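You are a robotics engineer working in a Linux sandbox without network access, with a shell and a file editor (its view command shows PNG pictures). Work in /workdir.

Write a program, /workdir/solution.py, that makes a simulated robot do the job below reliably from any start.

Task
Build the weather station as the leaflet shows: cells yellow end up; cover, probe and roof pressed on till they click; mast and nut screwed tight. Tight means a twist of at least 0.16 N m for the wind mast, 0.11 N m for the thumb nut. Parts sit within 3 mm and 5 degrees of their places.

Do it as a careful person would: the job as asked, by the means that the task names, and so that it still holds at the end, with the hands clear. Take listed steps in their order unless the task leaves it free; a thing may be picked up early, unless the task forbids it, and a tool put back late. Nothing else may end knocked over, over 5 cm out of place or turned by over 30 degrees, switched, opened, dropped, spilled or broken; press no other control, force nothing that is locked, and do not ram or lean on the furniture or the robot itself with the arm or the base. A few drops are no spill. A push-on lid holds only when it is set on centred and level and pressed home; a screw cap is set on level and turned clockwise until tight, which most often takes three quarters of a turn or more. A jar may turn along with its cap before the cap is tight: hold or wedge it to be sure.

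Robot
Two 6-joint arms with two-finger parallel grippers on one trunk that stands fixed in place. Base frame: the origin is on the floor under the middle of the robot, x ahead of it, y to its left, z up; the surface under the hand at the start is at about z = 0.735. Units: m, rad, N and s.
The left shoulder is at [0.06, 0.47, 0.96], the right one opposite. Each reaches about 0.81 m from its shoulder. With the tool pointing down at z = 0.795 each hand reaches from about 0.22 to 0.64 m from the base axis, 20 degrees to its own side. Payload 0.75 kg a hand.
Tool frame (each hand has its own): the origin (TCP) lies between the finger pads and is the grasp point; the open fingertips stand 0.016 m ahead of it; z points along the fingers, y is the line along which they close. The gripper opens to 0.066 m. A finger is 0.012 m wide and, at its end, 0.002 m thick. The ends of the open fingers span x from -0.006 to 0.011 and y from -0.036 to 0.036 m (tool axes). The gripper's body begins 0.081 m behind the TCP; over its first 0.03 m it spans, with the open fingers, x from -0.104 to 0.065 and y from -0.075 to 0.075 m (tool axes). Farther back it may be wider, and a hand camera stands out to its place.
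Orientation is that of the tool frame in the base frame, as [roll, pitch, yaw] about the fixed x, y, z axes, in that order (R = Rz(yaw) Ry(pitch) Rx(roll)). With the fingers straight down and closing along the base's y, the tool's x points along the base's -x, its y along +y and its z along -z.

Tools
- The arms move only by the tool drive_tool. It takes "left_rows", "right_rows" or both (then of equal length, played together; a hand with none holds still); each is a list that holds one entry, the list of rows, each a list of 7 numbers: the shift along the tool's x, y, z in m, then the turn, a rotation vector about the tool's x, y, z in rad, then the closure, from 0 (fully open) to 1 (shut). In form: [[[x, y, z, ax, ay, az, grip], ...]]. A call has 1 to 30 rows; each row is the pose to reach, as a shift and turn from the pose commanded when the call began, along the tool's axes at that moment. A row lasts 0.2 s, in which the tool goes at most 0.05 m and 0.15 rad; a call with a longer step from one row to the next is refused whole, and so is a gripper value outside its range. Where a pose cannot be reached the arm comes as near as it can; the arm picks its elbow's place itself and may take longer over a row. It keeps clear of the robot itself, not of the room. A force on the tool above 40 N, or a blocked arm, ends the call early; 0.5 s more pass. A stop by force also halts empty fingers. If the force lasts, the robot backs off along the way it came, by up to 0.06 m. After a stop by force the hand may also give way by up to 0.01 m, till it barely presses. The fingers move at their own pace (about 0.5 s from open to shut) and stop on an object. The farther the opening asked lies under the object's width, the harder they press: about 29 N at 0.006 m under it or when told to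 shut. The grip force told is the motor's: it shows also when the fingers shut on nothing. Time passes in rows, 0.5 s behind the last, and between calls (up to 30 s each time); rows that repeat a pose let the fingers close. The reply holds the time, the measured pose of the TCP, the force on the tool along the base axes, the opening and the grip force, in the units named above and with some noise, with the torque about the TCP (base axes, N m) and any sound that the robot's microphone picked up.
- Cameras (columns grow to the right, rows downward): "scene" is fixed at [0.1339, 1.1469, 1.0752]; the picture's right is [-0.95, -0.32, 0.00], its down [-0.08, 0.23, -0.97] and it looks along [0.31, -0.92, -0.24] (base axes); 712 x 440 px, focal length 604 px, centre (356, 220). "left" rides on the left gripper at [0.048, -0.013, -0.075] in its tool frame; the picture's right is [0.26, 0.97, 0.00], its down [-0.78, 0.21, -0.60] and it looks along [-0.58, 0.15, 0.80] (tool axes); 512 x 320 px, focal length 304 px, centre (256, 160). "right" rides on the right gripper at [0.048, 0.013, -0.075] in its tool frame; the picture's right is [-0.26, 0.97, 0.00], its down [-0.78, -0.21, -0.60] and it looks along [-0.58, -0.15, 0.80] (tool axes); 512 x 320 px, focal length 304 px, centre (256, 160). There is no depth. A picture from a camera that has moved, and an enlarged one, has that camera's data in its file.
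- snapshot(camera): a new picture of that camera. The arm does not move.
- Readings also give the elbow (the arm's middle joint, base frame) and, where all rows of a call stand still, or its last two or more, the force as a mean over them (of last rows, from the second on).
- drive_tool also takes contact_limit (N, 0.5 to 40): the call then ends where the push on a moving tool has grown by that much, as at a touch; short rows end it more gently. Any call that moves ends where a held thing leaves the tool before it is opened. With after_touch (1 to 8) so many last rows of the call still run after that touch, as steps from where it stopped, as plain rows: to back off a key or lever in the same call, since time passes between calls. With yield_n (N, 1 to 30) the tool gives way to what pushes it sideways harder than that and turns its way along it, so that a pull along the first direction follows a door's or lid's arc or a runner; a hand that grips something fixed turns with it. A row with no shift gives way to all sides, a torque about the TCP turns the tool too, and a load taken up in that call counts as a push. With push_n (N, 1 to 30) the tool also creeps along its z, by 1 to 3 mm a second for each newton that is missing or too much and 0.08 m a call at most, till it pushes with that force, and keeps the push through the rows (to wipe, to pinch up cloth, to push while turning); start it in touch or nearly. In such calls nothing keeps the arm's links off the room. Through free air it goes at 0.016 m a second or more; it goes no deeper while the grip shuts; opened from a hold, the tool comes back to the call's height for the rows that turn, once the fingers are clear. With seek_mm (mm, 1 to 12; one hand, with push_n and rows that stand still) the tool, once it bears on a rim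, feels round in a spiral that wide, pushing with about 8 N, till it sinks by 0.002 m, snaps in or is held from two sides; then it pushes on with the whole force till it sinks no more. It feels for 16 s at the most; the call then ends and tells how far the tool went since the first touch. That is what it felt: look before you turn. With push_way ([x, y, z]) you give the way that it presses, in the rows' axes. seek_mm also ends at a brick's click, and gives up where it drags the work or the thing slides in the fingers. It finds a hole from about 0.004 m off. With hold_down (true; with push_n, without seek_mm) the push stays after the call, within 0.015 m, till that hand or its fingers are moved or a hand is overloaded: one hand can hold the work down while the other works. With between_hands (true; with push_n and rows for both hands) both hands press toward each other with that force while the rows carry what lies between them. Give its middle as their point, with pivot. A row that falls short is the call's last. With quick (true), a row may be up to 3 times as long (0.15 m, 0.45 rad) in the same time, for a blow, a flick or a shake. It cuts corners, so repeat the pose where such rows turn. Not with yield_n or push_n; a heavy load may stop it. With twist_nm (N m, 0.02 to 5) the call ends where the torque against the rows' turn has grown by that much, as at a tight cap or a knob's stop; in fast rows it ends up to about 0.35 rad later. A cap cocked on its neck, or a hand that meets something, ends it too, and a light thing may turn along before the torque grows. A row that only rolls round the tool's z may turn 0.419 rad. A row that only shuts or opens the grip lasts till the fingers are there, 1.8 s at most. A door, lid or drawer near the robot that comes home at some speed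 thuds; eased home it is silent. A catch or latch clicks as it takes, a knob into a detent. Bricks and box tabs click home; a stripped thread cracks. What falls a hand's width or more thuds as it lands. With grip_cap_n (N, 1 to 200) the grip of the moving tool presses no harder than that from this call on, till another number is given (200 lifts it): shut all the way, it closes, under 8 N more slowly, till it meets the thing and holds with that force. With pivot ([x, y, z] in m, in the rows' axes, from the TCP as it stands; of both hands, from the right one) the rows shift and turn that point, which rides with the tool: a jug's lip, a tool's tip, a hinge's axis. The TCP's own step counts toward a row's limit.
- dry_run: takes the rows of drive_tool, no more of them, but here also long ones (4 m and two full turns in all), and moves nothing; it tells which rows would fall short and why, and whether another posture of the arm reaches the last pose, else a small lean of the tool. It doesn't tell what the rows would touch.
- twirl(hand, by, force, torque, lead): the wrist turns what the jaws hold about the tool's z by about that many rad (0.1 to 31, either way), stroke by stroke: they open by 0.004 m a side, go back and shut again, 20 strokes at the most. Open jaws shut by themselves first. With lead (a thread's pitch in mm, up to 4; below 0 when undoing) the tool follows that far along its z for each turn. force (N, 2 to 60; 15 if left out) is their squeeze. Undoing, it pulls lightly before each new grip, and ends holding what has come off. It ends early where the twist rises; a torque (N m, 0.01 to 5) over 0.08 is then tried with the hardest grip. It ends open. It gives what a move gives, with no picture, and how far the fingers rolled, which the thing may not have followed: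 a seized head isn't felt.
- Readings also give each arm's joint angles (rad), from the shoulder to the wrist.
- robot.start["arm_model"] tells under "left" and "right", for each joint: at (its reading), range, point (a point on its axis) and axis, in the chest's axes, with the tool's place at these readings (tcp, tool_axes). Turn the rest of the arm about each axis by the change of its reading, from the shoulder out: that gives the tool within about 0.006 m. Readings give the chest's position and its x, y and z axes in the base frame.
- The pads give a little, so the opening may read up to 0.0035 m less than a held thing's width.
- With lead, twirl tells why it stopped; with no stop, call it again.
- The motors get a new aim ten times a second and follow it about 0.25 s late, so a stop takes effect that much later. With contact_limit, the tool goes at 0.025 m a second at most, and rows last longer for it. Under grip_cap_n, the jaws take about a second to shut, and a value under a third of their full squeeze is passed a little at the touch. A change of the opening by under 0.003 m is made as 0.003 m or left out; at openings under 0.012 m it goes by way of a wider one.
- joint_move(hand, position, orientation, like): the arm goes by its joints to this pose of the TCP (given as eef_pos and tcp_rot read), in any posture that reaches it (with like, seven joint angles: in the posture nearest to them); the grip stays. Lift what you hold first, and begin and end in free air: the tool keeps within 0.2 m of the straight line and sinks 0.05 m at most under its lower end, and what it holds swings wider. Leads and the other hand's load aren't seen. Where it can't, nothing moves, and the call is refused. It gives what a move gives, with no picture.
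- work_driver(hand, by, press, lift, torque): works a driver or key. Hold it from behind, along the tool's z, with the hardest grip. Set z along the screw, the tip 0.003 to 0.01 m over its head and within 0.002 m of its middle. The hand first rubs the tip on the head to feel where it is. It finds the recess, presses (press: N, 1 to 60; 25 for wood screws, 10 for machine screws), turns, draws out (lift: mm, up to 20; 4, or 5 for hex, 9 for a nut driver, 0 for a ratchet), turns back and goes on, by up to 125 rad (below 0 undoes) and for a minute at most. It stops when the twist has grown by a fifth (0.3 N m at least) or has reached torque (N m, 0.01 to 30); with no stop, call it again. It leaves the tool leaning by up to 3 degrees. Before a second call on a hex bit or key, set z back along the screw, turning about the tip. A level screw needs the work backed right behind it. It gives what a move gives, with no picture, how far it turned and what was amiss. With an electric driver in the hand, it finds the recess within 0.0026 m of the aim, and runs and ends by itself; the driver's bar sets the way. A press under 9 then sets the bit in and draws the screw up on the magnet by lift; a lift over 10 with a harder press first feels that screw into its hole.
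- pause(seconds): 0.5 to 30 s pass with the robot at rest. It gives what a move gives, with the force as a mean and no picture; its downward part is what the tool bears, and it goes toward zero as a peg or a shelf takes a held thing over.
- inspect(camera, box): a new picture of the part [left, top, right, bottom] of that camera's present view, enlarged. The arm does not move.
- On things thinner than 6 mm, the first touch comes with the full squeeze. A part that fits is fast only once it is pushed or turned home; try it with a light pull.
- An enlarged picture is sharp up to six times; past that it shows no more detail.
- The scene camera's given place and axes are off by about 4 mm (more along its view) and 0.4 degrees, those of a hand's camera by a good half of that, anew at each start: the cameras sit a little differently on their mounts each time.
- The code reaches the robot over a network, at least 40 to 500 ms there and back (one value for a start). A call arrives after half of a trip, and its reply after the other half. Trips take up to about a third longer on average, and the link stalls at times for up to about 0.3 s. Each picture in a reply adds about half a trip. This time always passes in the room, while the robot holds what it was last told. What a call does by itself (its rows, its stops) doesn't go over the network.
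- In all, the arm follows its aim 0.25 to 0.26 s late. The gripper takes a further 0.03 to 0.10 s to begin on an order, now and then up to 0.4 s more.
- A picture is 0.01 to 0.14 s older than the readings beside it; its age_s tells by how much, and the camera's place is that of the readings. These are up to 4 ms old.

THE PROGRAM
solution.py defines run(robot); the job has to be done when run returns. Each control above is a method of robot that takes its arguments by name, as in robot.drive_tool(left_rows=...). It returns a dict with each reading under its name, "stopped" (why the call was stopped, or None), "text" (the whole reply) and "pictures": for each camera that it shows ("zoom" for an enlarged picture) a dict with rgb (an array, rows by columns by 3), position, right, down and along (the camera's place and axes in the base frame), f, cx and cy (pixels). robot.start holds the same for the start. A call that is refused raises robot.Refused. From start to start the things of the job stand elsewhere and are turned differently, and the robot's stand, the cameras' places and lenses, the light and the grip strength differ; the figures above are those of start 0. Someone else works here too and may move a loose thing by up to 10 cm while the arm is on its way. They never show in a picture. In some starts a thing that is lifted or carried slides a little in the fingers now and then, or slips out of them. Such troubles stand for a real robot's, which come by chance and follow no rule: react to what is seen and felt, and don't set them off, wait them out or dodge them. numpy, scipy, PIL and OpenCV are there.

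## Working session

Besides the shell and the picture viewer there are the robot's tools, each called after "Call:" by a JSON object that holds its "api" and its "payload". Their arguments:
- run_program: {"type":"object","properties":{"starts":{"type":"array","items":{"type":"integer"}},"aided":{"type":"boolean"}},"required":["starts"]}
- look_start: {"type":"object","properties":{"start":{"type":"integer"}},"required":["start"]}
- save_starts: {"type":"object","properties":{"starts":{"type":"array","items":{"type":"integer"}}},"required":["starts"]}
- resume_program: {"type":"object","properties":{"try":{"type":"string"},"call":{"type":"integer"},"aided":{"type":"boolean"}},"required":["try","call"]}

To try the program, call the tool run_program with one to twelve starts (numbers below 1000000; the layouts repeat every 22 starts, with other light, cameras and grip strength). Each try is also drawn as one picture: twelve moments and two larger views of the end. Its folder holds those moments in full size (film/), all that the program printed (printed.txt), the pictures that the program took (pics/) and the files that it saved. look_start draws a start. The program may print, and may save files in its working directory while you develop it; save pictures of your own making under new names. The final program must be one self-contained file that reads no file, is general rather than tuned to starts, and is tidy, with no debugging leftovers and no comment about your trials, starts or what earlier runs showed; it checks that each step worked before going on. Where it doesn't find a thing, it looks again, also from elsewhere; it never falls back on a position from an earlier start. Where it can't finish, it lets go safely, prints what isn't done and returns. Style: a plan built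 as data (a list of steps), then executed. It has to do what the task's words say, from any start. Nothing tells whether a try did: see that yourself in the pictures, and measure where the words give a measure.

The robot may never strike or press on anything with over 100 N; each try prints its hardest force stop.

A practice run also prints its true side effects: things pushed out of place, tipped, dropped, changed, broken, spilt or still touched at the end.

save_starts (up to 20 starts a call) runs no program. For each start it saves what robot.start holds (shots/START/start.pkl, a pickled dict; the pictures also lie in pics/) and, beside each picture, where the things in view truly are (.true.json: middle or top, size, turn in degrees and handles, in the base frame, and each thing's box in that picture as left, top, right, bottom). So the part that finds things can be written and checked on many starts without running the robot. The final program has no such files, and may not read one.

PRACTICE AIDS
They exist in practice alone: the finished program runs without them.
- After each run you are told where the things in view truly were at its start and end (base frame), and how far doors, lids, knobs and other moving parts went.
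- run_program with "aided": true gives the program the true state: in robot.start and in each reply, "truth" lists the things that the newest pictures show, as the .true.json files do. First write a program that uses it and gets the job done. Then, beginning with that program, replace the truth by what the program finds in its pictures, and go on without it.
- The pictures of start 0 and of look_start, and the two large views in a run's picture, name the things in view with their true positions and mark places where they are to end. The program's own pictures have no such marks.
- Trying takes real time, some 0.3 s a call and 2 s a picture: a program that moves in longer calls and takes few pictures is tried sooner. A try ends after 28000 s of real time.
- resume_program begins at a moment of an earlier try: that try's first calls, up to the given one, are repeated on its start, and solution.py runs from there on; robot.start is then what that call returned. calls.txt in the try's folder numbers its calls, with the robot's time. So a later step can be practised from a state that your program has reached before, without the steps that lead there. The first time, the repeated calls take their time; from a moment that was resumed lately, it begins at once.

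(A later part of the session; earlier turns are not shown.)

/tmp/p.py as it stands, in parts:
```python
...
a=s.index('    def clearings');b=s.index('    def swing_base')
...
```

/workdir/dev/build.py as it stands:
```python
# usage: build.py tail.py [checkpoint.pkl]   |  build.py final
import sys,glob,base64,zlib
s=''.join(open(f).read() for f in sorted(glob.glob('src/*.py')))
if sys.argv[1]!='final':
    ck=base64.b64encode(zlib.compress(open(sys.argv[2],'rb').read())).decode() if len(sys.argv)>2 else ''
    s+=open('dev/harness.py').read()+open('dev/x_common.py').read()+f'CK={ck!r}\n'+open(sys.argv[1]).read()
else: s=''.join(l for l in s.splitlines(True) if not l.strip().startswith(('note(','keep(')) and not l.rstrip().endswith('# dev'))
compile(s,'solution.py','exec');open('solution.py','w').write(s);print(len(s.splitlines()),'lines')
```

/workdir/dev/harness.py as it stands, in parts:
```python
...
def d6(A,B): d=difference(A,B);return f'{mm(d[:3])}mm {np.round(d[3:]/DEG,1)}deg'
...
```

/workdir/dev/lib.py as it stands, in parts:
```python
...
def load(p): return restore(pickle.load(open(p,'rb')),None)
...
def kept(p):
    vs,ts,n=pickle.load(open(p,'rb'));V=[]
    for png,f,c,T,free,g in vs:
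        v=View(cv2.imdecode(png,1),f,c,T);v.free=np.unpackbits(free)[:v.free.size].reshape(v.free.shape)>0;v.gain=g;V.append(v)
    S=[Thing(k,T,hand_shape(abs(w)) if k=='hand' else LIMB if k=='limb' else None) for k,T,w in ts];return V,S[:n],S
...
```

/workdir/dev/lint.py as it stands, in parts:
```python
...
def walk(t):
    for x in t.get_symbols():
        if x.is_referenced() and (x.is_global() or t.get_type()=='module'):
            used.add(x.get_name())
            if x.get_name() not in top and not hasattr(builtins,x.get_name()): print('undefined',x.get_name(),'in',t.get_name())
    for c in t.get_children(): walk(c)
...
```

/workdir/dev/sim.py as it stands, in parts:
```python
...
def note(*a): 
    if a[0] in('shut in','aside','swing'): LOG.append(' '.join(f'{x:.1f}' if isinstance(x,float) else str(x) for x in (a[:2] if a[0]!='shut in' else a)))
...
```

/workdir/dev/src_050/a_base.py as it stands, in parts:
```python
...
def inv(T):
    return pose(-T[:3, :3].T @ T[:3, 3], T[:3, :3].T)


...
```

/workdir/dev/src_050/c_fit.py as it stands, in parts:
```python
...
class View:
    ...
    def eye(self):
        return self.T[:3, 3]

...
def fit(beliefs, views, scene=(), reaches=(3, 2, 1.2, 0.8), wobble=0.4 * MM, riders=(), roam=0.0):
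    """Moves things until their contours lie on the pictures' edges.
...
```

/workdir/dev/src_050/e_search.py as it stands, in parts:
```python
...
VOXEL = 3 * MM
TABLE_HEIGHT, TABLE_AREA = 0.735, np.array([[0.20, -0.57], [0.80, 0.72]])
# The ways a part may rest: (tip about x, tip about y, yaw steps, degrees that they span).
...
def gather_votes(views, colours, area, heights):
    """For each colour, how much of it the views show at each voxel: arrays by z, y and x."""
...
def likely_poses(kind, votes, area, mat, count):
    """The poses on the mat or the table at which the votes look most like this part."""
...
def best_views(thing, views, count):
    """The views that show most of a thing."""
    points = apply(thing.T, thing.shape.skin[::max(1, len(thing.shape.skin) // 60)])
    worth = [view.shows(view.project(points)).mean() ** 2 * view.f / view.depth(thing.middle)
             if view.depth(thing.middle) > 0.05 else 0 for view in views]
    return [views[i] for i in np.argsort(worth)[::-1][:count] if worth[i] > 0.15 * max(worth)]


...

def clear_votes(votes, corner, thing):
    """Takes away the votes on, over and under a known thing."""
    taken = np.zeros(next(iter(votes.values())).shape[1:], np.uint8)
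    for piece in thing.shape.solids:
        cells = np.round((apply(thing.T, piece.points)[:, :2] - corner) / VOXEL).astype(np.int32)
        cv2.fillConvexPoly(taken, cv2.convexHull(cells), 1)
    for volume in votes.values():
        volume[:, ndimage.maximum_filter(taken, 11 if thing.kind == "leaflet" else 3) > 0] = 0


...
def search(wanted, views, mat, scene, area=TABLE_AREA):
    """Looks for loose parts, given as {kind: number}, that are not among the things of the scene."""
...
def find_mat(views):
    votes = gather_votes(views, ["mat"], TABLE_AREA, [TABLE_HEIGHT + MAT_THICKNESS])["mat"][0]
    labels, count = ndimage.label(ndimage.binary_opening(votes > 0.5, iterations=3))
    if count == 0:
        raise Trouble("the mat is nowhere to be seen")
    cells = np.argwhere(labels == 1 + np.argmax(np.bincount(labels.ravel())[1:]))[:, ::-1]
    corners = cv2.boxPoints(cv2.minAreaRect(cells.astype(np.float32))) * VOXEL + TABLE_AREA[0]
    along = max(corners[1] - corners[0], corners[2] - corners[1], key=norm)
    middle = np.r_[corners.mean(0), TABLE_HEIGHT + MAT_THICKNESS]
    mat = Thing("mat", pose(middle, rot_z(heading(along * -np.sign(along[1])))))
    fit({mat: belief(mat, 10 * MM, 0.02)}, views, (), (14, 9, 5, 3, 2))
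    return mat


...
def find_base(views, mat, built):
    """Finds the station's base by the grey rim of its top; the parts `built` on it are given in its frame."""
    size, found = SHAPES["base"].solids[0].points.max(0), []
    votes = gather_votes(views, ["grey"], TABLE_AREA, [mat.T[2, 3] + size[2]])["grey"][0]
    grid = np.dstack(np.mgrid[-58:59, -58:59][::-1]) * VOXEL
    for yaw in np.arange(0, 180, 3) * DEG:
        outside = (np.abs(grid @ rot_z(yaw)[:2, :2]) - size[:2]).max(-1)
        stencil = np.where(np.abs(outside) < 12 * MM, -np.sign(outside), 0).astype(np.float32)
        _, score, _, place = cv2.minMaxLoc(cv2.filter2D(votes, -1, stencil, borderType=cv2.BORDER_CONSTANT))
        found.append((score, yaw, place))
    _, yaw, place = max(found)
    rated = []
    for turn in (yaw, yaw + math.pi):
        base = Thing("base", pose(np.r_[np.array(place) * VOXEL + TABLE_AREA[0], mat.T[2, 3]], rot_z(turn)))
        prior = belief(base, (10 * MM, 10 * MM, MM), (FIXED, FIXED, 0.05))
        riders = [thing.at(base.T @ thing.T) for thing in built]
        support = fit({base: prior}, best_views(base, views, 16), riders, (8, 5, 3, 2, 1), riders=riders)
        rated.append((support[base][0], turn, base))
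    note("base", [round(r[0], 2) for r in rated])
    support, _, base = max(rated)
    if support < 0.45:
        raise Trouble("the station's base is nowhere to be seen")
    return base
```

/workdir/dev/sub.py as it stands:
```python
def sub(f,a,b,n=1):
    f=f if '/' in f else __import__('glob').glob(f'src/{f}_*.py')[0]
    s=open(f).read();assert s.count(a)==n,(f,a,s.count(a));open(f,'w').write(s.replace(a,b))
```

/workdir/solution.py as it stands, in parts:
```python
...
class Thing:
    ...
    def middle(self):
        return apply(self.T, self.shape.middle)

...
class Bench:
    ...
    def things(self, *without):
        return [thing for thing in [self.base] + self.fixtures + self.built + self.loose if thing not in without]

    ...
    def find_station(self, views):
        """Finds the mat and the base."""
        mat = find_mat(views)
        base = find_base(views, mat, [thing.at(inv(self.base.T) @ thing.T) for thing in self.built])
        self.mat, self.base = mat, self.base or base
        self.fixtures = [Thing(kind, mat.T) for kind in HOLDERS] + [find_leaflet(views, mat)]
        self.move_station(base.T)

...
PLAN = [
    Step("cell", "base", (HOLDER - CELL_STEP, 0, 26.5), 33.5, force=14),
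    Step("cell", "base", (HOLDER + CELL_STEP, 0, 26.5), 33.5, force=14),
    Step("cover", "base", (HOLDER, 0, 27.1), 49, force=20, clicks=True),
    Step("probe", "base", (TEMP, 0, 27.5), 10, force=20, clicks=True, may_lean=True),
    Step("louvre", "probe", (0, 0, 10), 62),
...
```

```bash
cd /workdir && sed -n 1090,1460p solution.py
```

```text
CLICKS = ("snap", "click")
SWOOP, LEAST_TURN = 12 * MM, np.array([0.005, 0.012, 0.010, 0.008, 0.008, 0.008])


def limb(start, end):
    return Thing("limb", pose(start, rot(swing(UP, unit(end - start)))), LIMB)


def cut_short(reply):
    return reply["stopped"] or "out of reach" in reply["text"]


class Arm:
    """One arm with its hand, its camera and the part that it holds."""

    def __init__(self, robot, name):
        start = robot.start
        self.robot, self.name, self.side = robot, name, 1 if name == "left" else -1
        self.shoulder = np.add(start["arm_model"][name]["point"][1], start["chest position"])
        self.adopt(np.zeros(17))
        self.closure, self.clicked, self.other = 0.0, False, None
        self.load = self.grip = self.engaged = None     # the held part, its pose in the hand, and the Hold in use
        self.take(start)
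        self.aim, self.bias, self.drift = self.read, np.zeros(6), math.inf
        picture = start["pictures"][name]
        self.mount = self.given_mount = inv(self.read) @ camera_pose(picture)
        self.lens, self.frame = picture["f"], np.array(np.shape(picture["rgb"])[1::-1])
        self.gain = np.ones(3, np.float32)

    def adopt(self, errors):
        """Takes on a calibration: joint offsets, the camera's shift and turn, and the stand's shift and tilt."""
        self.errors, self.stand = errors, self.stand_at(errors)

    def stand_at(self, errors):
        return shifted(turned(np.eye(4), np.r_[errors[15:], 0], self.shoulder - PEDESTAL * UP), errors[12:15])

    def take(self, reply):
        rotation = Rotation.from_euler("xyz", reply[f"{self.name}_tcp_rot"]).as_matrix()
        self.read, self.width = pose(reply[f"{self.name}_eef_pos"], rotation), reply[f"{self.name}_width"]
        self.force, self.torque = np.array(reply[f"{self.name}_ft_force"]), np.array(reply[f"{self.name}_torque"])
        self.clicked |= any(word in line for line in reply["text"].splitlines() if "heard" in line for word in CLICKS)
        if self.load:
            self.load.T = self.hand @ self.grip

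    @property
    def q(self):
        return self.motors(self.read) + self.errors[:6]

    @property
    def hand(self):
        return self.hand_at(self.q)

    def hand_at(self, q):
        return self.stand @ forward(self.shoulder, q)

    def joints(self, T):
        """The true joint angles for one true pose of the hand, or an array of them."""
        return inverse(self.shoulder, inv(self.stand) @ T)

    def motors(self, T):
        """The joint angles that go with a pose as the robot reads it or is told it."""
        return inverse(self.shoulder, T)

    def hold(self, thing):
        """Notes that the hand holds this thing where it now is, or nothing."""
        self.load, self.grip = thing, thing and inv(self.hand) @ thing.T

    def centre_load(self):
        """Notes that the held part sits midway between the pads."""
        self.grip[1, 3] -= apply(self.grip, apply(self.engaged.style.grip, PAD) * UP)[1]

    def body(self):
        elbow, wrist, _ = arm_points(self.shoulder, self.q)
        hand = Thing("hand", self.hand, hand_shape(round(self.width / MM)))
        return [hand, limb(elbow, wrist), limb(self.shoulder, elbow)]

    def in_range(self, q):
        return np.minimum(joint_margin(q), joint_margin(q - self.errors[:6]) + 0.05) > 0

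    # Moving

    def play(self, aims):
        """Sends commanded poses as rows; returns the last reply."""
        for first in range(0, len(aims), MOST_ROWS):
            batch = aims[first:first + MOST_ROWS]
            steps = np.round([difference(np.eye(4), inv(self.aim) @ T) for T in batch], 4)
            rows = [step + [self.closure] for step in steps.tolist()]
            reply = self.robot.drive_tool(**{f"{self.name}_rows": [rows]})
            self.take(reply)
            self.other.take(reply)
            self.aim = self.aim @ pose(steps[-1, :3], rot(steps[-1, 3:]))
            self.drift += 1
            if cut_short(reply):
                self.aim, self.drift = self.read, math.inf
                break
        return reply

    def slack(self, q):
        """Each joint's usual sag, and half of its backlash."""
        reach = norm((forward(self.shoulder, q)[:3, 3] - self.shoulder)[:2])
        return np.array([0, 0.01 - 0.052 * reach, -0.010, 0, 0, 0]), np.array([0.003, 0.026 * reach, 0.005, 0, 0, 0])

    def rows_for(self, path, pace):
        """Commanded poses that lead through joint waypoints, and the way that each joint last turns."""
        here, commands = self.q, [self.motors(self.aim)]
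        lead = commands[0] - here
        for a, b in zip([here] + path, path):
            way = np.sign(b - a) * (np.abs(b - a) > 0.001)
            for q in (a, b):
                sag, backlash = self.slack(q)
                lead = np.where(way, sag + way * backlash + self.bias - self.errors[:6], lead)
                if q is b or np.abs(q + lead - commands[-1]).max() > 0.006:
                    commands.append(q + lead)
        aims = []
        for a, b in zip(commands, commands[1:]):
            for count in itertools.count(1):
                poses = [forward(self.shoulder, q) for q in np.linspace(a, b, count + 1)]
                steps = np.array([difference(A, B) for A, B in zip(poses, poses[1:])]).reshape(-1, 2, 3)
                if (np.linalg.norm(steps, axis=2) < pace * np.array([ROW_SHIFT, ROW_TURN])).all():
                    break
            aims += poses[1:]
        return aims, way

    def follow(self, path, pace=1.0, free=True):
        """Moves through joint waypoints.  In free air, what is missed teaches the arm its slack."""
        aims, way = self.rows_for(path, pace)
        reply = self.play(aims + aims[-1:])
        if cut_short(reply):
            raise Trouble(f"the {self.name} arm fell short: {reply['stopped'] or 'out of reach'}")
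        if free:
            miss = np.clip(path[-1] - self.q, -0.02, 0.02) * np.abs(way)
            self.bias = np.clip(self.bias + miss * [0.6, 0.6, 0.5, 0.4, 0.4, 0.4], -0.035, 0.035)

    def line(self, T, start=None):
        """Joint waypoints that take the hand straight to a pose."""
        start = self.hand if start is None else start
        step = difference(start, T)
        count = math.ceil(max(norm(step[:3]) / 0.012, norm(step[3:]) / 0.06, 1e-3))
        return list(self.joints(np.array([between(start, T, (k + 1) / count) for k in range(count)])))

    def slide(self, T):
        self.follow(self.line(T), 0.3)

    def rebase(self):
        """Commands an absolute pose, so that the rows that follow start from a known aim."""
        aim = forward(self.shoulder, self.motors(self.read) + self.slack(self.q)[0])
        mirror = np.where([1, 0, 0, 1, 0, 1], -self.side, 1)
        self.take(self.robot.joint_move(
            hand=self.name, position=aim[:3, 3].tolist(), like=np.insert(self.q * mirror, 2, 0).tolist(),
            orientation=Rotation.from_matrix(aim[:3, :3]).as_euler("xyz").tolist()))
        self.aim, self.bias, self.drift = aim, np.zeros(6), 0

    def swoop(self, T, point):
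        """Comes down on a pose with each joint turning one way; returns how far a point of the hand is off."""
        end, above = (self.joints(shifted(T, up * UP)) for up in (0, SWOOP))
        way = np.where(end - above > [0, -0.004, 0, 0, 0, 0], 1, -1)  # a shoulder that hardly turns comes from above
        start = end - way * np.maximum(np.abs(above - end), LEAST_TURN)
        self.follow(self.line(shifted(T, SWOOP * UP))[:-1] + [start, end], 0.15)
        return apply(self.hand, point) - apply(T, point)

    def orbit(self, T, centre, angle, free=False):
        """Takes the hand round a vertical axis, to the pose T turned by this angle."""
        now = rotvec(self.hand[:3, :3] @ T[:3, :3].T)[2]
        angles = np.linspace(now, angle, 1 + math.ceil(abs(angle - now) / (0.85 * ROW_TURN)))[1:]
        self.follow([self.joints(turned(T, a * UP, centre)) for a in angles], free=free)

    def settle(self, T, point, tolerance, tries=7):
        """Comes down on a pose until a point of the hand is within a tolerance (x, y, z); tells whether it is."""
        self.swoop(shifted(T, 6 * MM * UP), point)
        for leniency in np.linspace(1, 2, tries):
            miss = self.swoop(T, point)
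            if miss[2] > 5 * MM or norm(miss) > 10 * MM:
                break
            if norm(miss / tolerance) < leniency:
                return True
        return False

    def pressing(self, q, point):
        """The lead of each joint's aim that makes a point of the hand press down with one newton."""
        heights = [apply(forward(self.shoulder, q + d), point)[2] for d in np.vstack([1e-4 * np.eye(6), np.zeros(6)])]
        return (heights[6] - np.array(heights[:6])) / 1e-4 / STIFFNESS

    def descent(self, point, floor):
        """Goes on straight down step by step, the shorter the nearer a point of the hand is to the floor's height.

        What resists is met with a growing push on that point.  Yields each step's reply and the push that was in vain.
        """
        height = lambda: apply(self.hand, point)[2]
        top, lead = self.hand, self.motors(self.aim) - self.q
        start, force = height(), 0.0
        while True:
            before = height()
            stride = np.clip(min(start - before - 3 * MM, before - floor - 3 * MM), 2 * MM, 2 * MM if force else 7 * MM)
            q = self.joints(shifted(top, (before - stride - start) * UP))
            aim = forward(self.shoulder, q + lead + force * self.pressing(q, point))
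            reply = self.play([between(self.aim, aim, 0.5), aim, aim, aim])
            headway = before - height()
            stuck = headway < 0.5 * MM
            yield reply, (force + STRIDE_PUSH) * stuck
            if stuck:
                force = min(1.25 * force + 1.2, force + 3)
            elif force:
                force = max(force - SPRING * (headway - stride), 0.0)

    def drag(self, T, tolerance):
        """Draws what the fingers grip along against its friction, until the hand is at a pose or past it."""
        way, lead = difference(self.hand, T)[:3], np.zeros(3)
        for _ in range(20):
            self.follow(self.line(shifted(T, lead)), 0.1, free=False)
            miss = difference(self.hand, T)[:3] * [1, 1, 0]
            if norm(miss) < tolerance or miss @ way < 0:
                break
            lead = np.clip(lead + 0.7 * miss + MM * unit(miss), -0.03, 0.03)
        self.ease()

    def ease(self):
        """Takes all push out of the arm."""
        aim = forward(self.shoulder, self.q + self.slack(self.q)[0] + self.bias - self.errors[:6])
        self.play([between(self.aim, aim, share) for share in (0.3, 0.6, 1, 1)])

    def open_to(self, width):
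        self.closure = float(np.clip(1 - width / FULL_OPENING, 0, 1))
        self.play([self.aim] * 2)

    @property
    def grips(self):
        """Whether the fingers stand as wide as the part that they are meant to hold."""
        return -5 < self.width / MM - self.engaged.style.span < 3

    def let_go(self):
        """Opens the fingers, and draws the hand clear."""
        hold, self.engaged = self.engaged, None
        self.hold(None)
        self.open_to(hold.style.opening)
        self.slide(self.hand @ pose(hold.away))

    # Looking

    def camera_at(self, q, errors):
        hand = self.stand_at(errors) @ forward(self.shoulder, q + errors[:6])
        return hand @ pose(errors[6:9], rot(errors[9:12])) @ self.mount

    @property
    def true_mount(self):
        return pose(self.errors[6:9], rot(self.errors[9:12])) @ self.mount

    def look(self, middle=None, radius=None):
        """A new picture; if a ball is given, enlarged to show that ball."""
        if middle is None:
            reply = self.robot.snapshot(camera=self.name)
        else:
            x, y, z = apply(inv(self.hand @ self.true_mount), middle)
            half = np.clip(radius / max(z, 0.02) * self.lens / self.frame[1], 1 / 12, 1 / 2) * self.frame
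            centre = np.clip(np.array([x, y]) / max(z, 0.02) * self.lens + self.frame / 2, half, self.frame - half)
            box = [int(round(edge)) for edge in np.r_[centre - half, centre + half]]
            reply = self.robot.inspect(camera=self.name, box=box)
        picture = reply["pictures"][self.name if middle is None else "zoom"]
        q = self.motors(camera_pose(picture) @ inv(self.given_mount))
        view = View(picture["rgb"], picture["f"], (picture["cx"], picture["cy"]), np.eye(4), self, q)
        self.finish(view)
        return view

    def finish(self, view):
        """Gives a view its calibrated pose and colours, and masks the hand's own fingers."""
        view.T = self.true_mount
        own = [piece.points for piece in hand_shape(round(self.width / MM)).solids[:4]]
        view.free = ~view.cover(own, 3 * view.f / self.lens)
        view.T, view.gain = self.camera_at(view.q, self.errors), self.gain


# ------------------------------------------------------------- keeping clear

# How far the fingertips, finger roots and parts of the gripper's body keep off things.
HAND_MARGINS = np.array([1.2, 1.2, 4, 4, 7, 9, 7, 3]) * MM
TRAVEL_MARGIN, ARM_MARGIN, CUBE = 16 * MM, 22 * MM, 30 * MM
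TRUNK = Shape(block("black", (0, 220), (-700, 700), (735, 850)),
              *[lathe("black", (140, 850), (140, 930), at=(60, y, 0), sides=12) for y in (470, -470)])


class Room:
    """What one arm has to keep clear of: points on things, and the ground under them."""

    def __init__(self, arm, mat, things, other=None):
        self.arm, self.mat = arm, mat
        x, y = mat.shape.points[:, :2].max(0)
        corners = np.array([(x, y, 0), (-x, y, 0), (-x, -y, 0), (x, -y, 0), (x, y, 0)])
        rim = np.vstack([np.linspace(a, b, 200) for a, b in zip(corners, corners[1:])])
        clouds = [(apply(mat.T, rim), 0), (TRUNK.skin, 0)] + [(apply(t.T, t.shape.skin), 0) for t in things]
        clouds += [(apply(t.T, t.shape.skin[::4]), ARM_MARGIN) for t in (other.body() if other else ())]
        self.points = np.vstack([points for points, _ in clouds])
        self.padding = np.concatenate([np.full(len(points), padding) for points, padding in clouds])
        cubes = np.floor(self.points / CUBE).astype(int)
        _, first, number = np.unique(cubes @ [1, 1000, 1000000], return_index=True, return_inverse=True)
        self.centres = (cubes[first] + 0.5) * CUBE
        self.members = np.split(np.argsort(number), np.cumsum(np.bincount(number))[:-1])
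        self.reaches = np.array([0.87 * CUBE + self.padding[m].max() for m in self.members])

    def gap(self, piece, T, horizon, ground=True):
        """How far a solid is from everything, up to the horizon."""
        normals = T[:3, :3] @ piece.planes[:, :3].T
        offsets = piece.planes[:, 3] - T[:3, 3] @ normals
        gap = min(horizon, heights_over_ground(apply(T, piece.points), self.mat).min()) if ground else horizon
        near = np.flatnonzero(np.linalg.norm(self.centres - apply(T, piece.middle), axis=1)
                              < piece.radius + self.reaches + gap)
        near = near[(self.centres[near] @ normals + offsets).max(1) < self.reaches[near] + gap]
        if len(near):
            index = np.concatenate([self.members[k] for k in near])
            gap = min(gap, ((self.points[index] @ normals + offsets).max(1) - self.padding[index]).min())
        return gap

    def spare(self, q, width, enough, load=None, grip=None, low=False, least=0.0):
        """The room that hand, forearm and load have beyond their margins; exact between `least` and `enough`.

        With `low`, the fingertips may come down to the ground.
        """
        T, (elbow, wrist, _) = self.arm.hand_at(q), arm_points(self.arm.shoulder, q)
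        solids = [(piece, T, margin) for piece, margin in zip(hand_shape(round(width / MM)).solids, HAND_MARGINS)]
        solids.append((LIMB.solids[0], limb(elbow, wrist).T, 10 * MM))
        solids += [(piece, T @ grip, 0.0) for piece in (load.shape.solids if load else ())]
        for k, (piece, place, margin) in enumerate(solids):
            enough = min(enough, self.gap(piece, place, enough + margin + 1e-9, k > 1 or not low) - margin)
            if enough < least:
                break
        return enough

    def route(self, goal, chance):
        """Joint waypoints from where the arm is to the goal, or None."""
        arm, start = self.arm, self.arm.q
        spare = lambda q, least: self.spare(q, arm.width, TRAVEL_MARGIN, arm.load, arm.grip, least=least)
        ends = [(arm.hand_at(q)[:3, 3], spare(q, -math.inf) - 3 * MM) for q in (start, goal)]

        def clear(q):
            ways = [(room, norm(arm.hand_at(q)[:3, 3] - end)) for end, room in ends]
            near_ends = [max(room + 0.12 * way, min(room + 0.5 * (way - LIFT), 0)) for room, way in ways]
            need = min(TRAVEL_MARGIN - 1e-6, *near_ends)
            return spare(q, need) >= need

        def joined(a, b):
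            count = 2 + int(np.abs(b - a) @ [0.7, 0.7, 0.5, 0.15, 0.2, 0.1] / 0.02)
            shares = np.linspace(0, 1, count + 1)[1:-1]
            return all(clear(a + share * (b - a)) for share in sorted(shares, key=lambda s: (s * 4.1) % 1))

        def raised(q):
            T = arm.hand_at(q)
            lifts = [UP * up - T[:3, 2] * back for up, back in ((0.04, 0), (0.03, 0.04), (0.09, 0.03), (0.15, 0.06))]
            return [arm.joints(shifted(T, lift)) for lift in lifts]

        def drawn_in():
            hands, backs = [arm.hand_at(q) for q in (start, goal)], (0.09, 0.13) if arm.load else ()
            top = max(T[2, 3] for T in hands) + 0.015
            return [arm.joints(shifted(T, (-back, 0, top - T[2, 3]))) for back in backs for T in hands]

        def random_vias():
            for _ in range(60):
                q = start + chance.uniform(0, 1) * (goal - start) + chance.normal(0, 0.25, 6)
                T = arm.hand_at(q)
                T[2, 3] = chance.uniform(0.92, 1.15)
                yield arm.joints(T)

        if joined(start, goal):
            return [goal]
        trees = [[start]], [[goal]]
        for via in itertools.chain(drawn_in(), raised(start), raised(goal), random_vias()):
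            if not (arm.in_range(via) and clear(via)):
                continue
            links = [next((path + [via] for path in tree[:12] if joined(path[-1], via)), None) for tree in trees]
            if all(links):
                return links[0][1:] + links[1][-2::-1]
            for tree, link in zip(trees, links):
                tree += [link] if link else []
        return None
```

```bash
cd /workdir && grep -n "support" src/e_search.py | sed -n 1,20p; grep -n "search(" src/*.py dev/harness.py dev/x_common.py dev/t_full.py; cat dev/lint.py; python3 -m pyflakes solution.py 2>&1 | head
```

```text
244:    support, _ = fit({thing: resting_belief(thing, mat, 8 * MM)}, views, scene, reaches)[thing]
247:    return usual * support * colouring(thing, views, scene) / (1 + (gap / (7 * MM)) ** 2)
304:    support = fit({leaflet: prior}, best_views(leaflet, views, 12), (), (30, 20, 12, 8, 5))
305:    note("leaflet", support[leaflet], d6(np.eye(4), inv(mat.T) @ leaflet.T))
325:        support = fit({base: prior}, best_views(base, views, 16), riders, (8, 5, 3, 2, 1), riders=riders)
326:        rated.append((support[base][0], turn, base))
328:    support, _, base = max(rated)
329:    if support < 0.45:
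src/e_search.py:250:def search(wanted, views, mat, scene, area=TABLE_AREA):
src/i_bench.py:158:        self.loose = search(wanted, views, self.mat, self.things(*self.loose)) if wanted else []
src/i_bench.py:161:            self.loose += search(missing, views + self.survey(), self.mat, self.things())
import symtable,builtins,sys,ast,re
s=open('solution.py').read();t=symtable.symtable(s,'s','exec');top={x.get_name() for x in t.get_symbols() if x.is_assigned() or x.is_imported() or x.is_namespace()}
used=set()
def walk(t):
    for x in t.get_symbols():
        if x.is_referenced() and (x.is_global() or t.get_type()=='module'):
            used.add(x.get_name())
            if x.get_name() not in top and not hasattr(builtins,x.get_name()): print('undefined',x.get_name(),'in',t.get_name())
    for c in t.get_children(): walk(c)
walk(t);print('unused',sorted(top-used))
tree=ast.parse(s);attrs={n.attr for n in ast.walk(tree) if isinstance(n,ast.Attribute)}
defs={f.name for c in ast.walk(tree) if isinstance(c,ast.ClassDef) for f in c.body if isinstance(f,ast.FunctionDef)}
stored={n.attr for n in ast.walk(tree) if isinstance(n,ast.Attribute) and isinstance(n.ctx,ast.Store)}|{n.target.id for n in ast.walk(tree) if isinstance(n,ast.AnnAssign)}
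print('unused methods',sorted(d for d in defs-attrs if not d.startswith('__')))
print('unknown attrs',sorted({n.attr for n in ast.walk(tree) if isinstance(n,ast.Attribute) and isinstance(n.value,ast.Name) and n.value.id in('self','arm','hold','step','thing','site','builder','watcher')}-defs-stored))
python3.13: No module named pyflakes
```

```bash
cd /workdir && cat dev/sub.py && python3 - <<'E'
exec(open('dev/sub.py').read())
sub('e','''    support = fit({leaflet: prior}, best_views(leaflet, views, 12), (), (30, 20, 12, 8, 5))
    note("leaflet", support[leaflet], d6(np.eye(4), inv(mat.T) @ leaflet.T))
''','''    fit({leaflet: prior}, best_views(leaflet, views, 12), (), (30, 20, 12, 8, 5))
''')
E
python3 dev/build.py final; cat >> dev/lint.py <<'E'
for f in ast.walk(tree):
    if isinstance(f,ast.FunctionDef):
        st={n.id for n in ast.walk(f) if isinstance(n,ast.Name) and isinstance(n.ctx,ast.Store)}|{a.arg for a in f.args.args+f.args.kwonlyargs}
        ld={n.id for n in ast.walk(f) if isinstance(n,ast.Name) and isinstance(n.ctx,ast.Load)}
        if st-ld-{'_','self'}: print('unused locals',f.name,st-ld-{'_','self'})
E
python3 dev/lint.py; grep -n "area" src/e_search.py
```

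```text
def sub(f,a,b,n=1):
    f=f if '/' in f else __import__('glob').glob(f'src/{f}_*.py')[0]
    s=open(f).read();assert s.count(a)==n,(f,a,s.count(a));open(f,'w').write(s.replace(a,b))
2568 lines
unused ['_', 'run']
unused methods []
unknown attrs []
39:def gather_votes(views, colours, area, heights):
41:    size = tuple(int(n) for n in (area[1] - area[0]) / VOXEL)
48:            M = lens @ inv(view.T)[:3] @ [[VOXEL, 0, area[0, 0]], [0, VOXEL, area[0, 1]], [0, 0, z], [0, 0, 1]]
79:def likely_poses(kind, votes, area, mat, count):
85:    places = np.dstack(np.meshgrid(np.arange(columns), np.arange(rows))) * VOXEL + area[0]
250:def search(wanted, views, mat, scene, area=TABLE_AREA):
254:    votes = gather_votes(views, colours, area, heights)
260:            clear_votes(votes, area[0], thing)
263:                   (home_poses(kind, mat) if homes_only else likely_poses(kind, votes, area, mat, number + 2))]
275:    """The gains that give the mat, which fills most of the work area, its usual colour."""
276:    area = np.array(list(itertools.product(np.linspace(0.44, 0.68, 25), np.linspace(-0.35, 0.45, 80), [TABLE_HEIGHT])))
277:    pixels = [view.project(area)[view.shows(view.project(area))] for view in views]
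```

```bash
cd /workdir && python3 - <<'E'
exec(open('dev/sub.py').read())
sub('e','def gather_votes(views, colours, area, heights):','def gather_votes(views, colours, heights):')
sub('e','''    size = tuple(int(n) for n in (area[1] - area[0]) / VOXEL)
''','''    (x, y), size = TABLE_CORNER, tuple(int(n) for n in TABLE_SIZE / VOXEL)
''')
sub('e','[[VOXEL, 0, area[0, 0]], [0, VOXEL, area[0, 1]], [0, 0, z], [0, 0, 1]]','[[VOXEL, 0, x], [0, VOXEL, y], [0, 0, z], [0, 0, 1]]')
sub('e','def likely_poses(kind, votes, area, mat, count):','def likely_poses(kind, votes, mat, count):')
sub('e','* VOXEL + area[0]','* VOXEL + TABLE_CORNER')
sub('e','def search(wanted, views, mat, scene, area=TABLE_AREA):','def search(wanted, views, mat, scene):')
sub('e','gather_votes(views, colours, area, heights)','gather_votes(views, colours, heights)')
sub('e','clear_votes(votes, area[0], thing)','clear_votes(votes, thing)')
sub('e','def clear_votes(votes, corner, thing):','def clear_votes(votes, thing):')
sub('e','[:, :2] - corner) / VOXEL','[:, :2] - TABLE_CORNER) / VOXEL')
sub('e','likely_poses(kind, votes, area, mat, number + 2)','likely_poses(kind, votes, mat, number + 2)')
sub('e','["mat"], TABLE_AREA, ','["mat"], ')
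sub('e','["grey"], TABLE_AREA, ','["grey"], ')
sub('e','TABLE_AREA[0]','TABLE_CORNER',2)
sub('e','TABLE_HEIGHT, TABLE_AREA = 0.735, np.array([[0.20, -0.57], [0.80, 0.72]])','TABLE_HEIGHT, TABLE_CORNER, TABLE_SIZE = 0.735, np.array([0.20, -0.57]), np.array([0.601, 1.291])')
E
python3 -c "
import numpy as np
a=np.array([[0.20, -0.57], [0.80, 0.72]]);print([int(n) for n in (a[1]-a[0])/0.003],[int(n) for n in np.array([0.6,1.29])/0.003],[round(n) for n in np.array([0.6,1.29])/0.003])"
python3 - <<'E'
exec(open('dev/sub.py').read())
sub('e','np.array([0.601, 1.291])','np.array([0.60, 1.29])')
sub('e','tuple(int(n) for n in TABLE_SIZE / VOXEL)','tuple(round(n) for n in TABLE_SIZE / VOXEL)')
E
grep -n "TABLE_AREA" src/*.py dev/harness.py dev/x_common.py dev/t_full.py dev/sim.py dev/lib.py; cat dev/sim.py; cat dev/lib.py; cat dev/harness.py dev/x_common.py dev/t_full.py; ls runs/049_start116 | head -30
```

```text
[200, 430] [200, 430] [200, 430]
# planner-only simulation: sim.py SEED N run...
exec(open('dev/plan2.py').read())
LOG=[]
def note(*a): 
    if a[0] in('shut in','aside','swing'): LOG.append(' '.join(f'{x:.1f}' if isinstance(x,float) else str(x) for x in (a[:2] if a[0]!='shut in' else a)))
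class Sim(Builder):
    def examine(s,t):pass
    def pick(s,t,h,rise):
        s.cur=t;s.worst=max(s.worst,(h.cost,t.kind))
        if t is s.placed: s.loose.append(s.built.pop());s.placed=None
    def set_down(s,arm,sites): s.cur.T=sites[0].thing.T;LOG.append(f'>{s.cur.kind}{np.round(s.cur.middle[:2],2)}L{lean(s.cur.T)/DEG:.0f}')
    def swing_base(s,socket,T): best_hold(Site(s.base,s.rooms(s.base),end=T,spot=socket));LOG.append(f'swing{difference(s.base.T,T)[5]/DEG:.0f}');s.move_station(T)
    def room_all(s):
        for _ in range(12):
            if not s.make_room():return
        raise Trouble('loop')
    def do(s,step,move=None):
        s.placed=None
        if move: move(s);s.room_all()
        s.fetch(step);t=s.cur;t.T=s.seat(step);t.shape=HUBS.get(t.kind,t.shape);s.loose.remove(t);s.built.append(t)
def sim(run):
    b=first(run);b.__class__=Sim;b.worst=(0,'');LOG.clear();return b
def mover(rng,step):
    def f(b):
        t=min([t for t in b.loose if t.kind==step.part],key=lambda t:norm(b.offset(step,t)));T0=t.T
        for _ in range(200):
            a=rng.uniform(0,7);t.T=shifted(turned(T0,rng.uniform(-.5,.5)*UP,apply(T0,t.shape.middle)),rng.uniform(.035,.1)*np.array([math.cos(a),math.sin(a),0]))
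            t.T[2,3]-=heights_over_ground(apply(t.T,t.shape.points),b.mat).min()
            if not on_edge(t,b.mat) and all(overlap(t,o)<-8*MM for o in b.things(t)): LOG.append(f'MOVED {t.kind} {np.round(T0[:2,3],2)}->{np.round(t.T[:2,3],2)}');return
        t.T=T0
    return f
if sys.argv[0].endswith('sim.py'):
  rng=np.random.default_rng(int(sys.argv[1]))
  for run in sys.argv[3:]:
    for n in range(max(1,int(sys.argv[2]))):
        b=sim(run);t0=time.time();k=rng.choice([i for i,s in enumerate(PLAN) if not any(t.kind==s.part and at_home(t,b.mat) for t in b.loose)]) if int(sys.argv[2]) else 99
        try:
            b.room_all()
            if k<99: LOG.clear()
            for i,step in enumerate(PLAN[:k+1]):
                if k<99 and i<k:
                    t=min([t for t in b.loose if t.kind==step.part],key=lambda t:norm(b.offset(step,t)));t.T=b.seat(step);b.loose.remove(t);b.built.append(t);b.worst=(0,'')
                else: b.do(step,i==k and mover(rng,step))
            r='ok'
        except Trouble as e: r=f'FAIL {e}'
        print(run,np.round(b.base.T[:2,3],2),r,f'{time.time()-t0:.0f}s worst {b.worst[0]:.1f} {b.worst[1]} |',' | '.join(LOG),flush=True)
import sys,glob,pickle,time;sys.path.insert(0,'dev')
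from PIL import ImageDraw
from sheet import *
for f in sorted(glob.glob('src/*.py')):exec(compile(open(f).read(),f,'exec'))
exec(compile(open('dev/harness.py').read(),'harness','exec'))
def draw(v,ths,scene=None,g=.6): return overlay(v,ths,scene or ths,g)
def kind_of(t): return t['name'].split()[-1]
def load(p): return restore(pickle.load(open(p,'rb')),None)
def layout(st):
    b=load('runs/013_start1/ck83.pkl')
    if st in(1,3): return load(f'runs/013_start{st}/ck83.pkl')
    V,m,bs,tr=pickle.load(open(f'dev/v{st}.pkl','rb'));b.mat.T=m;b.base.T=bs
    for f in b.fixtures:f.T=m
    b.loose=[Thing(k,T) for k,T in pickle.load(open(f'dev/f{st}.pkl','rb'))];return b
def kept(p):
    vs,ts,n=pickle.load(open(p,'rb'));V=[]
    for png,f,c,T,free,g in vs:
        v=View(cv2.imdecode(png,1),f,c,T);v.free=np.unpackbits(free)[:v.free.size].reshape(v.free.shape)>0;v.gain=g;V.append(v)
    S=[Thing(k,T,hand_shape(abs(w)) if k=='hand' else LIMB if k=='limb' else None) for k,T,w in ts];return V,S[:n],S
class A:pass
def stream(p):
    with open(p,'rb') as f:
        while f.peek(1):yield pickle.load(f)


# ==== dev harness
import pickle,base64,time,sys,zlib,traceback
from PIL import Image
np.set_printoptions(suppress=True,precision=2,linewidth=200)
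WANT=collections.Counter(cell=2,cover=1,probe=1,louvre=4,roof=1,tube=1,funnel=1,mast=1,rotor=1,ring=1,vane=1,nut=1)
class Proxy:
    def __init__(s,robot,n=0): s._r=robot;s.n=n;s.clock=0;s.start=robot.start;s.Refused=robot.Refused;s.log=open('log.txt','w',buffering=1)
    def __getattr__(s,name):
        f=getattr(s._r,name)
        def call(**k):
            s.n+=1;r=s.last=f(**k);s.clock=r.get('clock',s.clock)
            if name not in('snapshot','inspect'):
                extra=[l for l in r['text'].split('\n') if not l.startswith(('clock','left_','right_','chest','left joints','right joints','stops so far'))]
                o={a:b for a,b in k.items() if not a.endswith('_rows')}
                if extra or r.get('stopped'): say(f'  [{s.n}] {o}',r.get('stopped'),' | '.join(extra)[:400])
            return r
        return call
PX=None
def say(*a):
    t=' '.join(f'{x:.2f}' if isinstance(x,float) else str(x) for x in a)
    if PX: PX.log.write(t+'\n')
    else: print(t)
note=say
def mm(v): return np.round(np.asarray(v)*1e3,1)
def d6(A,B): d=difference(A,B);return f'{mm(d[:3])}mm {np.round(d[3:]/DEG,1)}deg'
def state(b):
    ths=[b.mat,b.base]+b.fixtures+b.built+b.loose
    ix=lambda t:None if t is None else ths.index(t)
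    return dict(things=[(t.kind,t.T,{k:v for k,v in t.__dict__.items() if k not in('kind','T','shape')}) for t in ths],fix=[ix(t) for t in b.fixtures],built=[ix(t) for t in b.built],loose=[ix(t) for t in b.loose],
      arms=[{k:(ix(v) if k=='load' else v) for k,v in a.__dict__.items() if k not in('robot','other','engaged')} for a in b.arms],n=PX.n if PX else 0)
def restore(s,robot,cls=None):
    cls=cls or globals().get('Builder',Bench);b=cls.__new__(cls);ths=[Thing(k,T) for k,T,_ in s['things']]
    for t,(_,_,e) in zip(ths,s['things']): t.__dict__.update(e)
    b.mat,b.base=ths[:2];b.fixtures,b.built,b.loose=[[ths[i] for i in s[k]] for k in('fix','built','loose')];b.chance=np.random.default_rng(0);b.arms=[]
    for t in b.built: t.shape=HUBS.get(t.kind,t.shape)
    for d in s['arms']:
        a=Arm.__new__(Arm);a.clicked=a.adrift=False;a.engaged=None;a.drift=99;a.__dict__.update(d);a.adopt(np.r_[a.errors,np.zeros(17)][:17]);a.robot=robot;a.load=None if d['load'] is None else ths[d['load']];b.arms.append(a)
    b.arms[0].other,b.arms[1].other=b.arms[::-1];b.placed=None;b.swings=[];b.clearings_left=5;b.passes=0;b.fast=b.upset=b.stale=False;b.surveyed=True;b.mishaps=(Trouble,robot.Refused) if robot else Trouble
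    return b
def checkpoint(b,tag=''):
    pickle.dump(state(b),open(f'ck{PX.n}.pkl','wb'));say(f'== checkpoint {PX.n} {tag} real={time.time()-T0:.0f} cpu={time.process_time():.0f} sim={PX.clock:.0f}')
T0=time.time()
def overlay(v,ths,scene,g=.65):
    im=(255*(np.clip(v.rgb*v.gain,0,255)/255.)**g).astype(np.uint8)
    for th in ths:
        if v.depth(th.middle)<.03:continue
        P,N,I=outline(v,th,in_line(v.eye,th,scene),70 if th.kind!='base' else 300)
        for u in v.project(P): cv2.circle(im,(int(u[0]*16-8),int(u[1]*16-8)),14,(0,255,0) if th is ths[0] else (255,0,255),-1,shift=4)
    return im
def keep(tag,views,ths,scene):
    ims=[cv2.resize(overlay(v,ths,scene),(640,400),interpolation=cv2.INTER_AREA) for v in views]
    Image.fromarray(np.hstack(ims)).save(f'o{PX.n:04d}_{tag}.jpg',quality=88)
    pickle.dump(([(cv2.imencode('.png',v.rgb)[1],v.f,v.centre,v.T,np.packbits(v.free),v.gain) for v in views],[(t.kind,t.T,round(t.shape.solids[0].points[:,1].min()*2e3) if t.kind=='hand' else None) for t in ths+[t for t in scene if t not in ths]],len(ths)),open(f'o{PX.n:04d}_{tag}.pkl','wb'))
def begin(robot):
    global PX
    if CK:
        s=pickle.loads(zlib.decompress(base64.b64decode(CK)));PX=Proxy(robot,s['n']);b=restore(s,PX)
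        for a in b.arms:
            old=a.read;a.take(robot.start);say('resumed',a.name,d6(old,a.read),mm(a.width))
            if not a.load: a.rebase()
        return b
    PX=Proxy(robot);return Builder(PX)
MOTION=[];WAYS=[]
_play=Arm.play
def _logged(self,aims,**o):
    r=_play(self,aims,**o)
    with open('motion.pkl','ab') as f:pickle.dump((PX.n,self.name,self.shoulder,self.aim,self.read,self.force,self.torque,self.width),f)
    return r
Arm.play=_logged
import os
START=int(os.getcwd().split('start')[-1]) if 'start' in os.getcwd() else -1
_stock=Bench.take_stock
def _kept_stock(self,wanted):
    _stock(self,wanted);checkpoint(self,'stock')
Bench.take_stock=_kept_stock
def drive(robot,steps):
    b=begin(robot)
    try:
        for step in steps:
            say('#### step',PLAN.index(step),step.part)
            if not b.carry_out(step): say('GAVE UP',step.part);print('GAVE UP',step.part);break
            checkpoint(b,'done '+step.part)
        else: say('ALL DONE');print('ALL DONE')
        b.withdraw(step)
    except Exception: say(traceback.format_exc());print(traceback.format_exc()[-600:])
_survey=Bench.survey
def _kept_survey(self):
    V=_survey(self)
    if self.base: pickle.dump(([(cv2.imencode('.png',v.rgb)[1],v.f,v.centre,v.T,np.packbits(v.free),v.gain) for v in V],[],0),open(f'survey{PX.n}.pkl','wb'))
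    return V
Bench.survey=_kept_survey
DROPS={}
_carry=Builder.carry;_dice=np.random.default_rng(max(START,0))
def _clumsy(self,arm,sites):
    if DROPS.get(arm.load.kind) and sites[0].rise!=LIFT:
        DROPS[arm.load.kind]-=1;play=arm.play;share=_dice.uniform(.15,.85)
        arm.play=lambda aims:play(aims[:max(1,int(len(aims)*share))])
        try:_carry(self,arm,sites)
        finally: del arm.play
        arm.bias[:]=0;say('FORCED DROP',share,mm(arm.load.T[:3,3]));arm.open_to(arm.engaged.style.opening);arm.open_to(arm.engaged.style.opening);raise Trouble('dropped')
    return _carry(self,arm,sites)
Builder.carry=_clumsy
def run(robot): drive(robot,PLAN)
calls.txt
ck1010.pkl
ck1103.pkl
ck1195.pkl
ck1289.pkl
ck133.pkl
ck1381.pkl
ck1474.pkl
ck1565.pkl
ck181.pkl
ck265.pkl
ck318.pkl
ck368.pkl
ck462.pkl
ck508.pkl
ck553.pkl
ck643.pkl
ck735.pkl
ck826.pkl
ck87.pkl
ck919.pkl
film
film.png
log.txt
motion.pkl
o0093_look_cell.jpg
o0093_look_cell.pkl
o0096_pre_cell.jpg
o0096_pre_cell.pkl
o0108_hover_cell.jpg
```

```bash
cd /workdir && export OMP_NUM_THREADS=1 OPENBLAS_NUM_THREADS=1 && cat > dev/e60.py <<'E'
exec(open('dev/lib.py').read())
f=sorted(glob.glob('runs/049_start116/survey*.pkl'))[0];n=f.split('survey')[1]
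V,_,_=kept(f);b=load('runs/049_start116/ck'+n)
old={(t.kind,tuple(t.middle.round(2))) for t in b.loose}
b.find_station(V)
w=collections.Counter(s.part for s in PLAN)-collections.Counter(t.kind for t in b.built)
L=search(w,V,b.mat,b.things(*b.loose));print(sum(w.values()),len(L),old^{(t.kind,tuple(t.middle.round(2))) for t in L})
E
python3 dev/e60.py; cp -r src dev/src_051; python3 dev/build.py final; python3 dev/lint.py; awk 'length>120' solution.py; grep -n "note\|keep(\|# dev\|rating\b" solution.py; cp solution.py dev/final_051.py
```

```text
base [0.17, 0.8]
9 9 set()
2568 lines
unused ['_', 'run']
unused methods []
unknown attrs []
1018:        for rating, _, thing in sorted(rated, reverse=True):
1019:            if rating > least and missing[thing.kind] and all(overlap(thing, other) < 4 * MM for other in solid):
```

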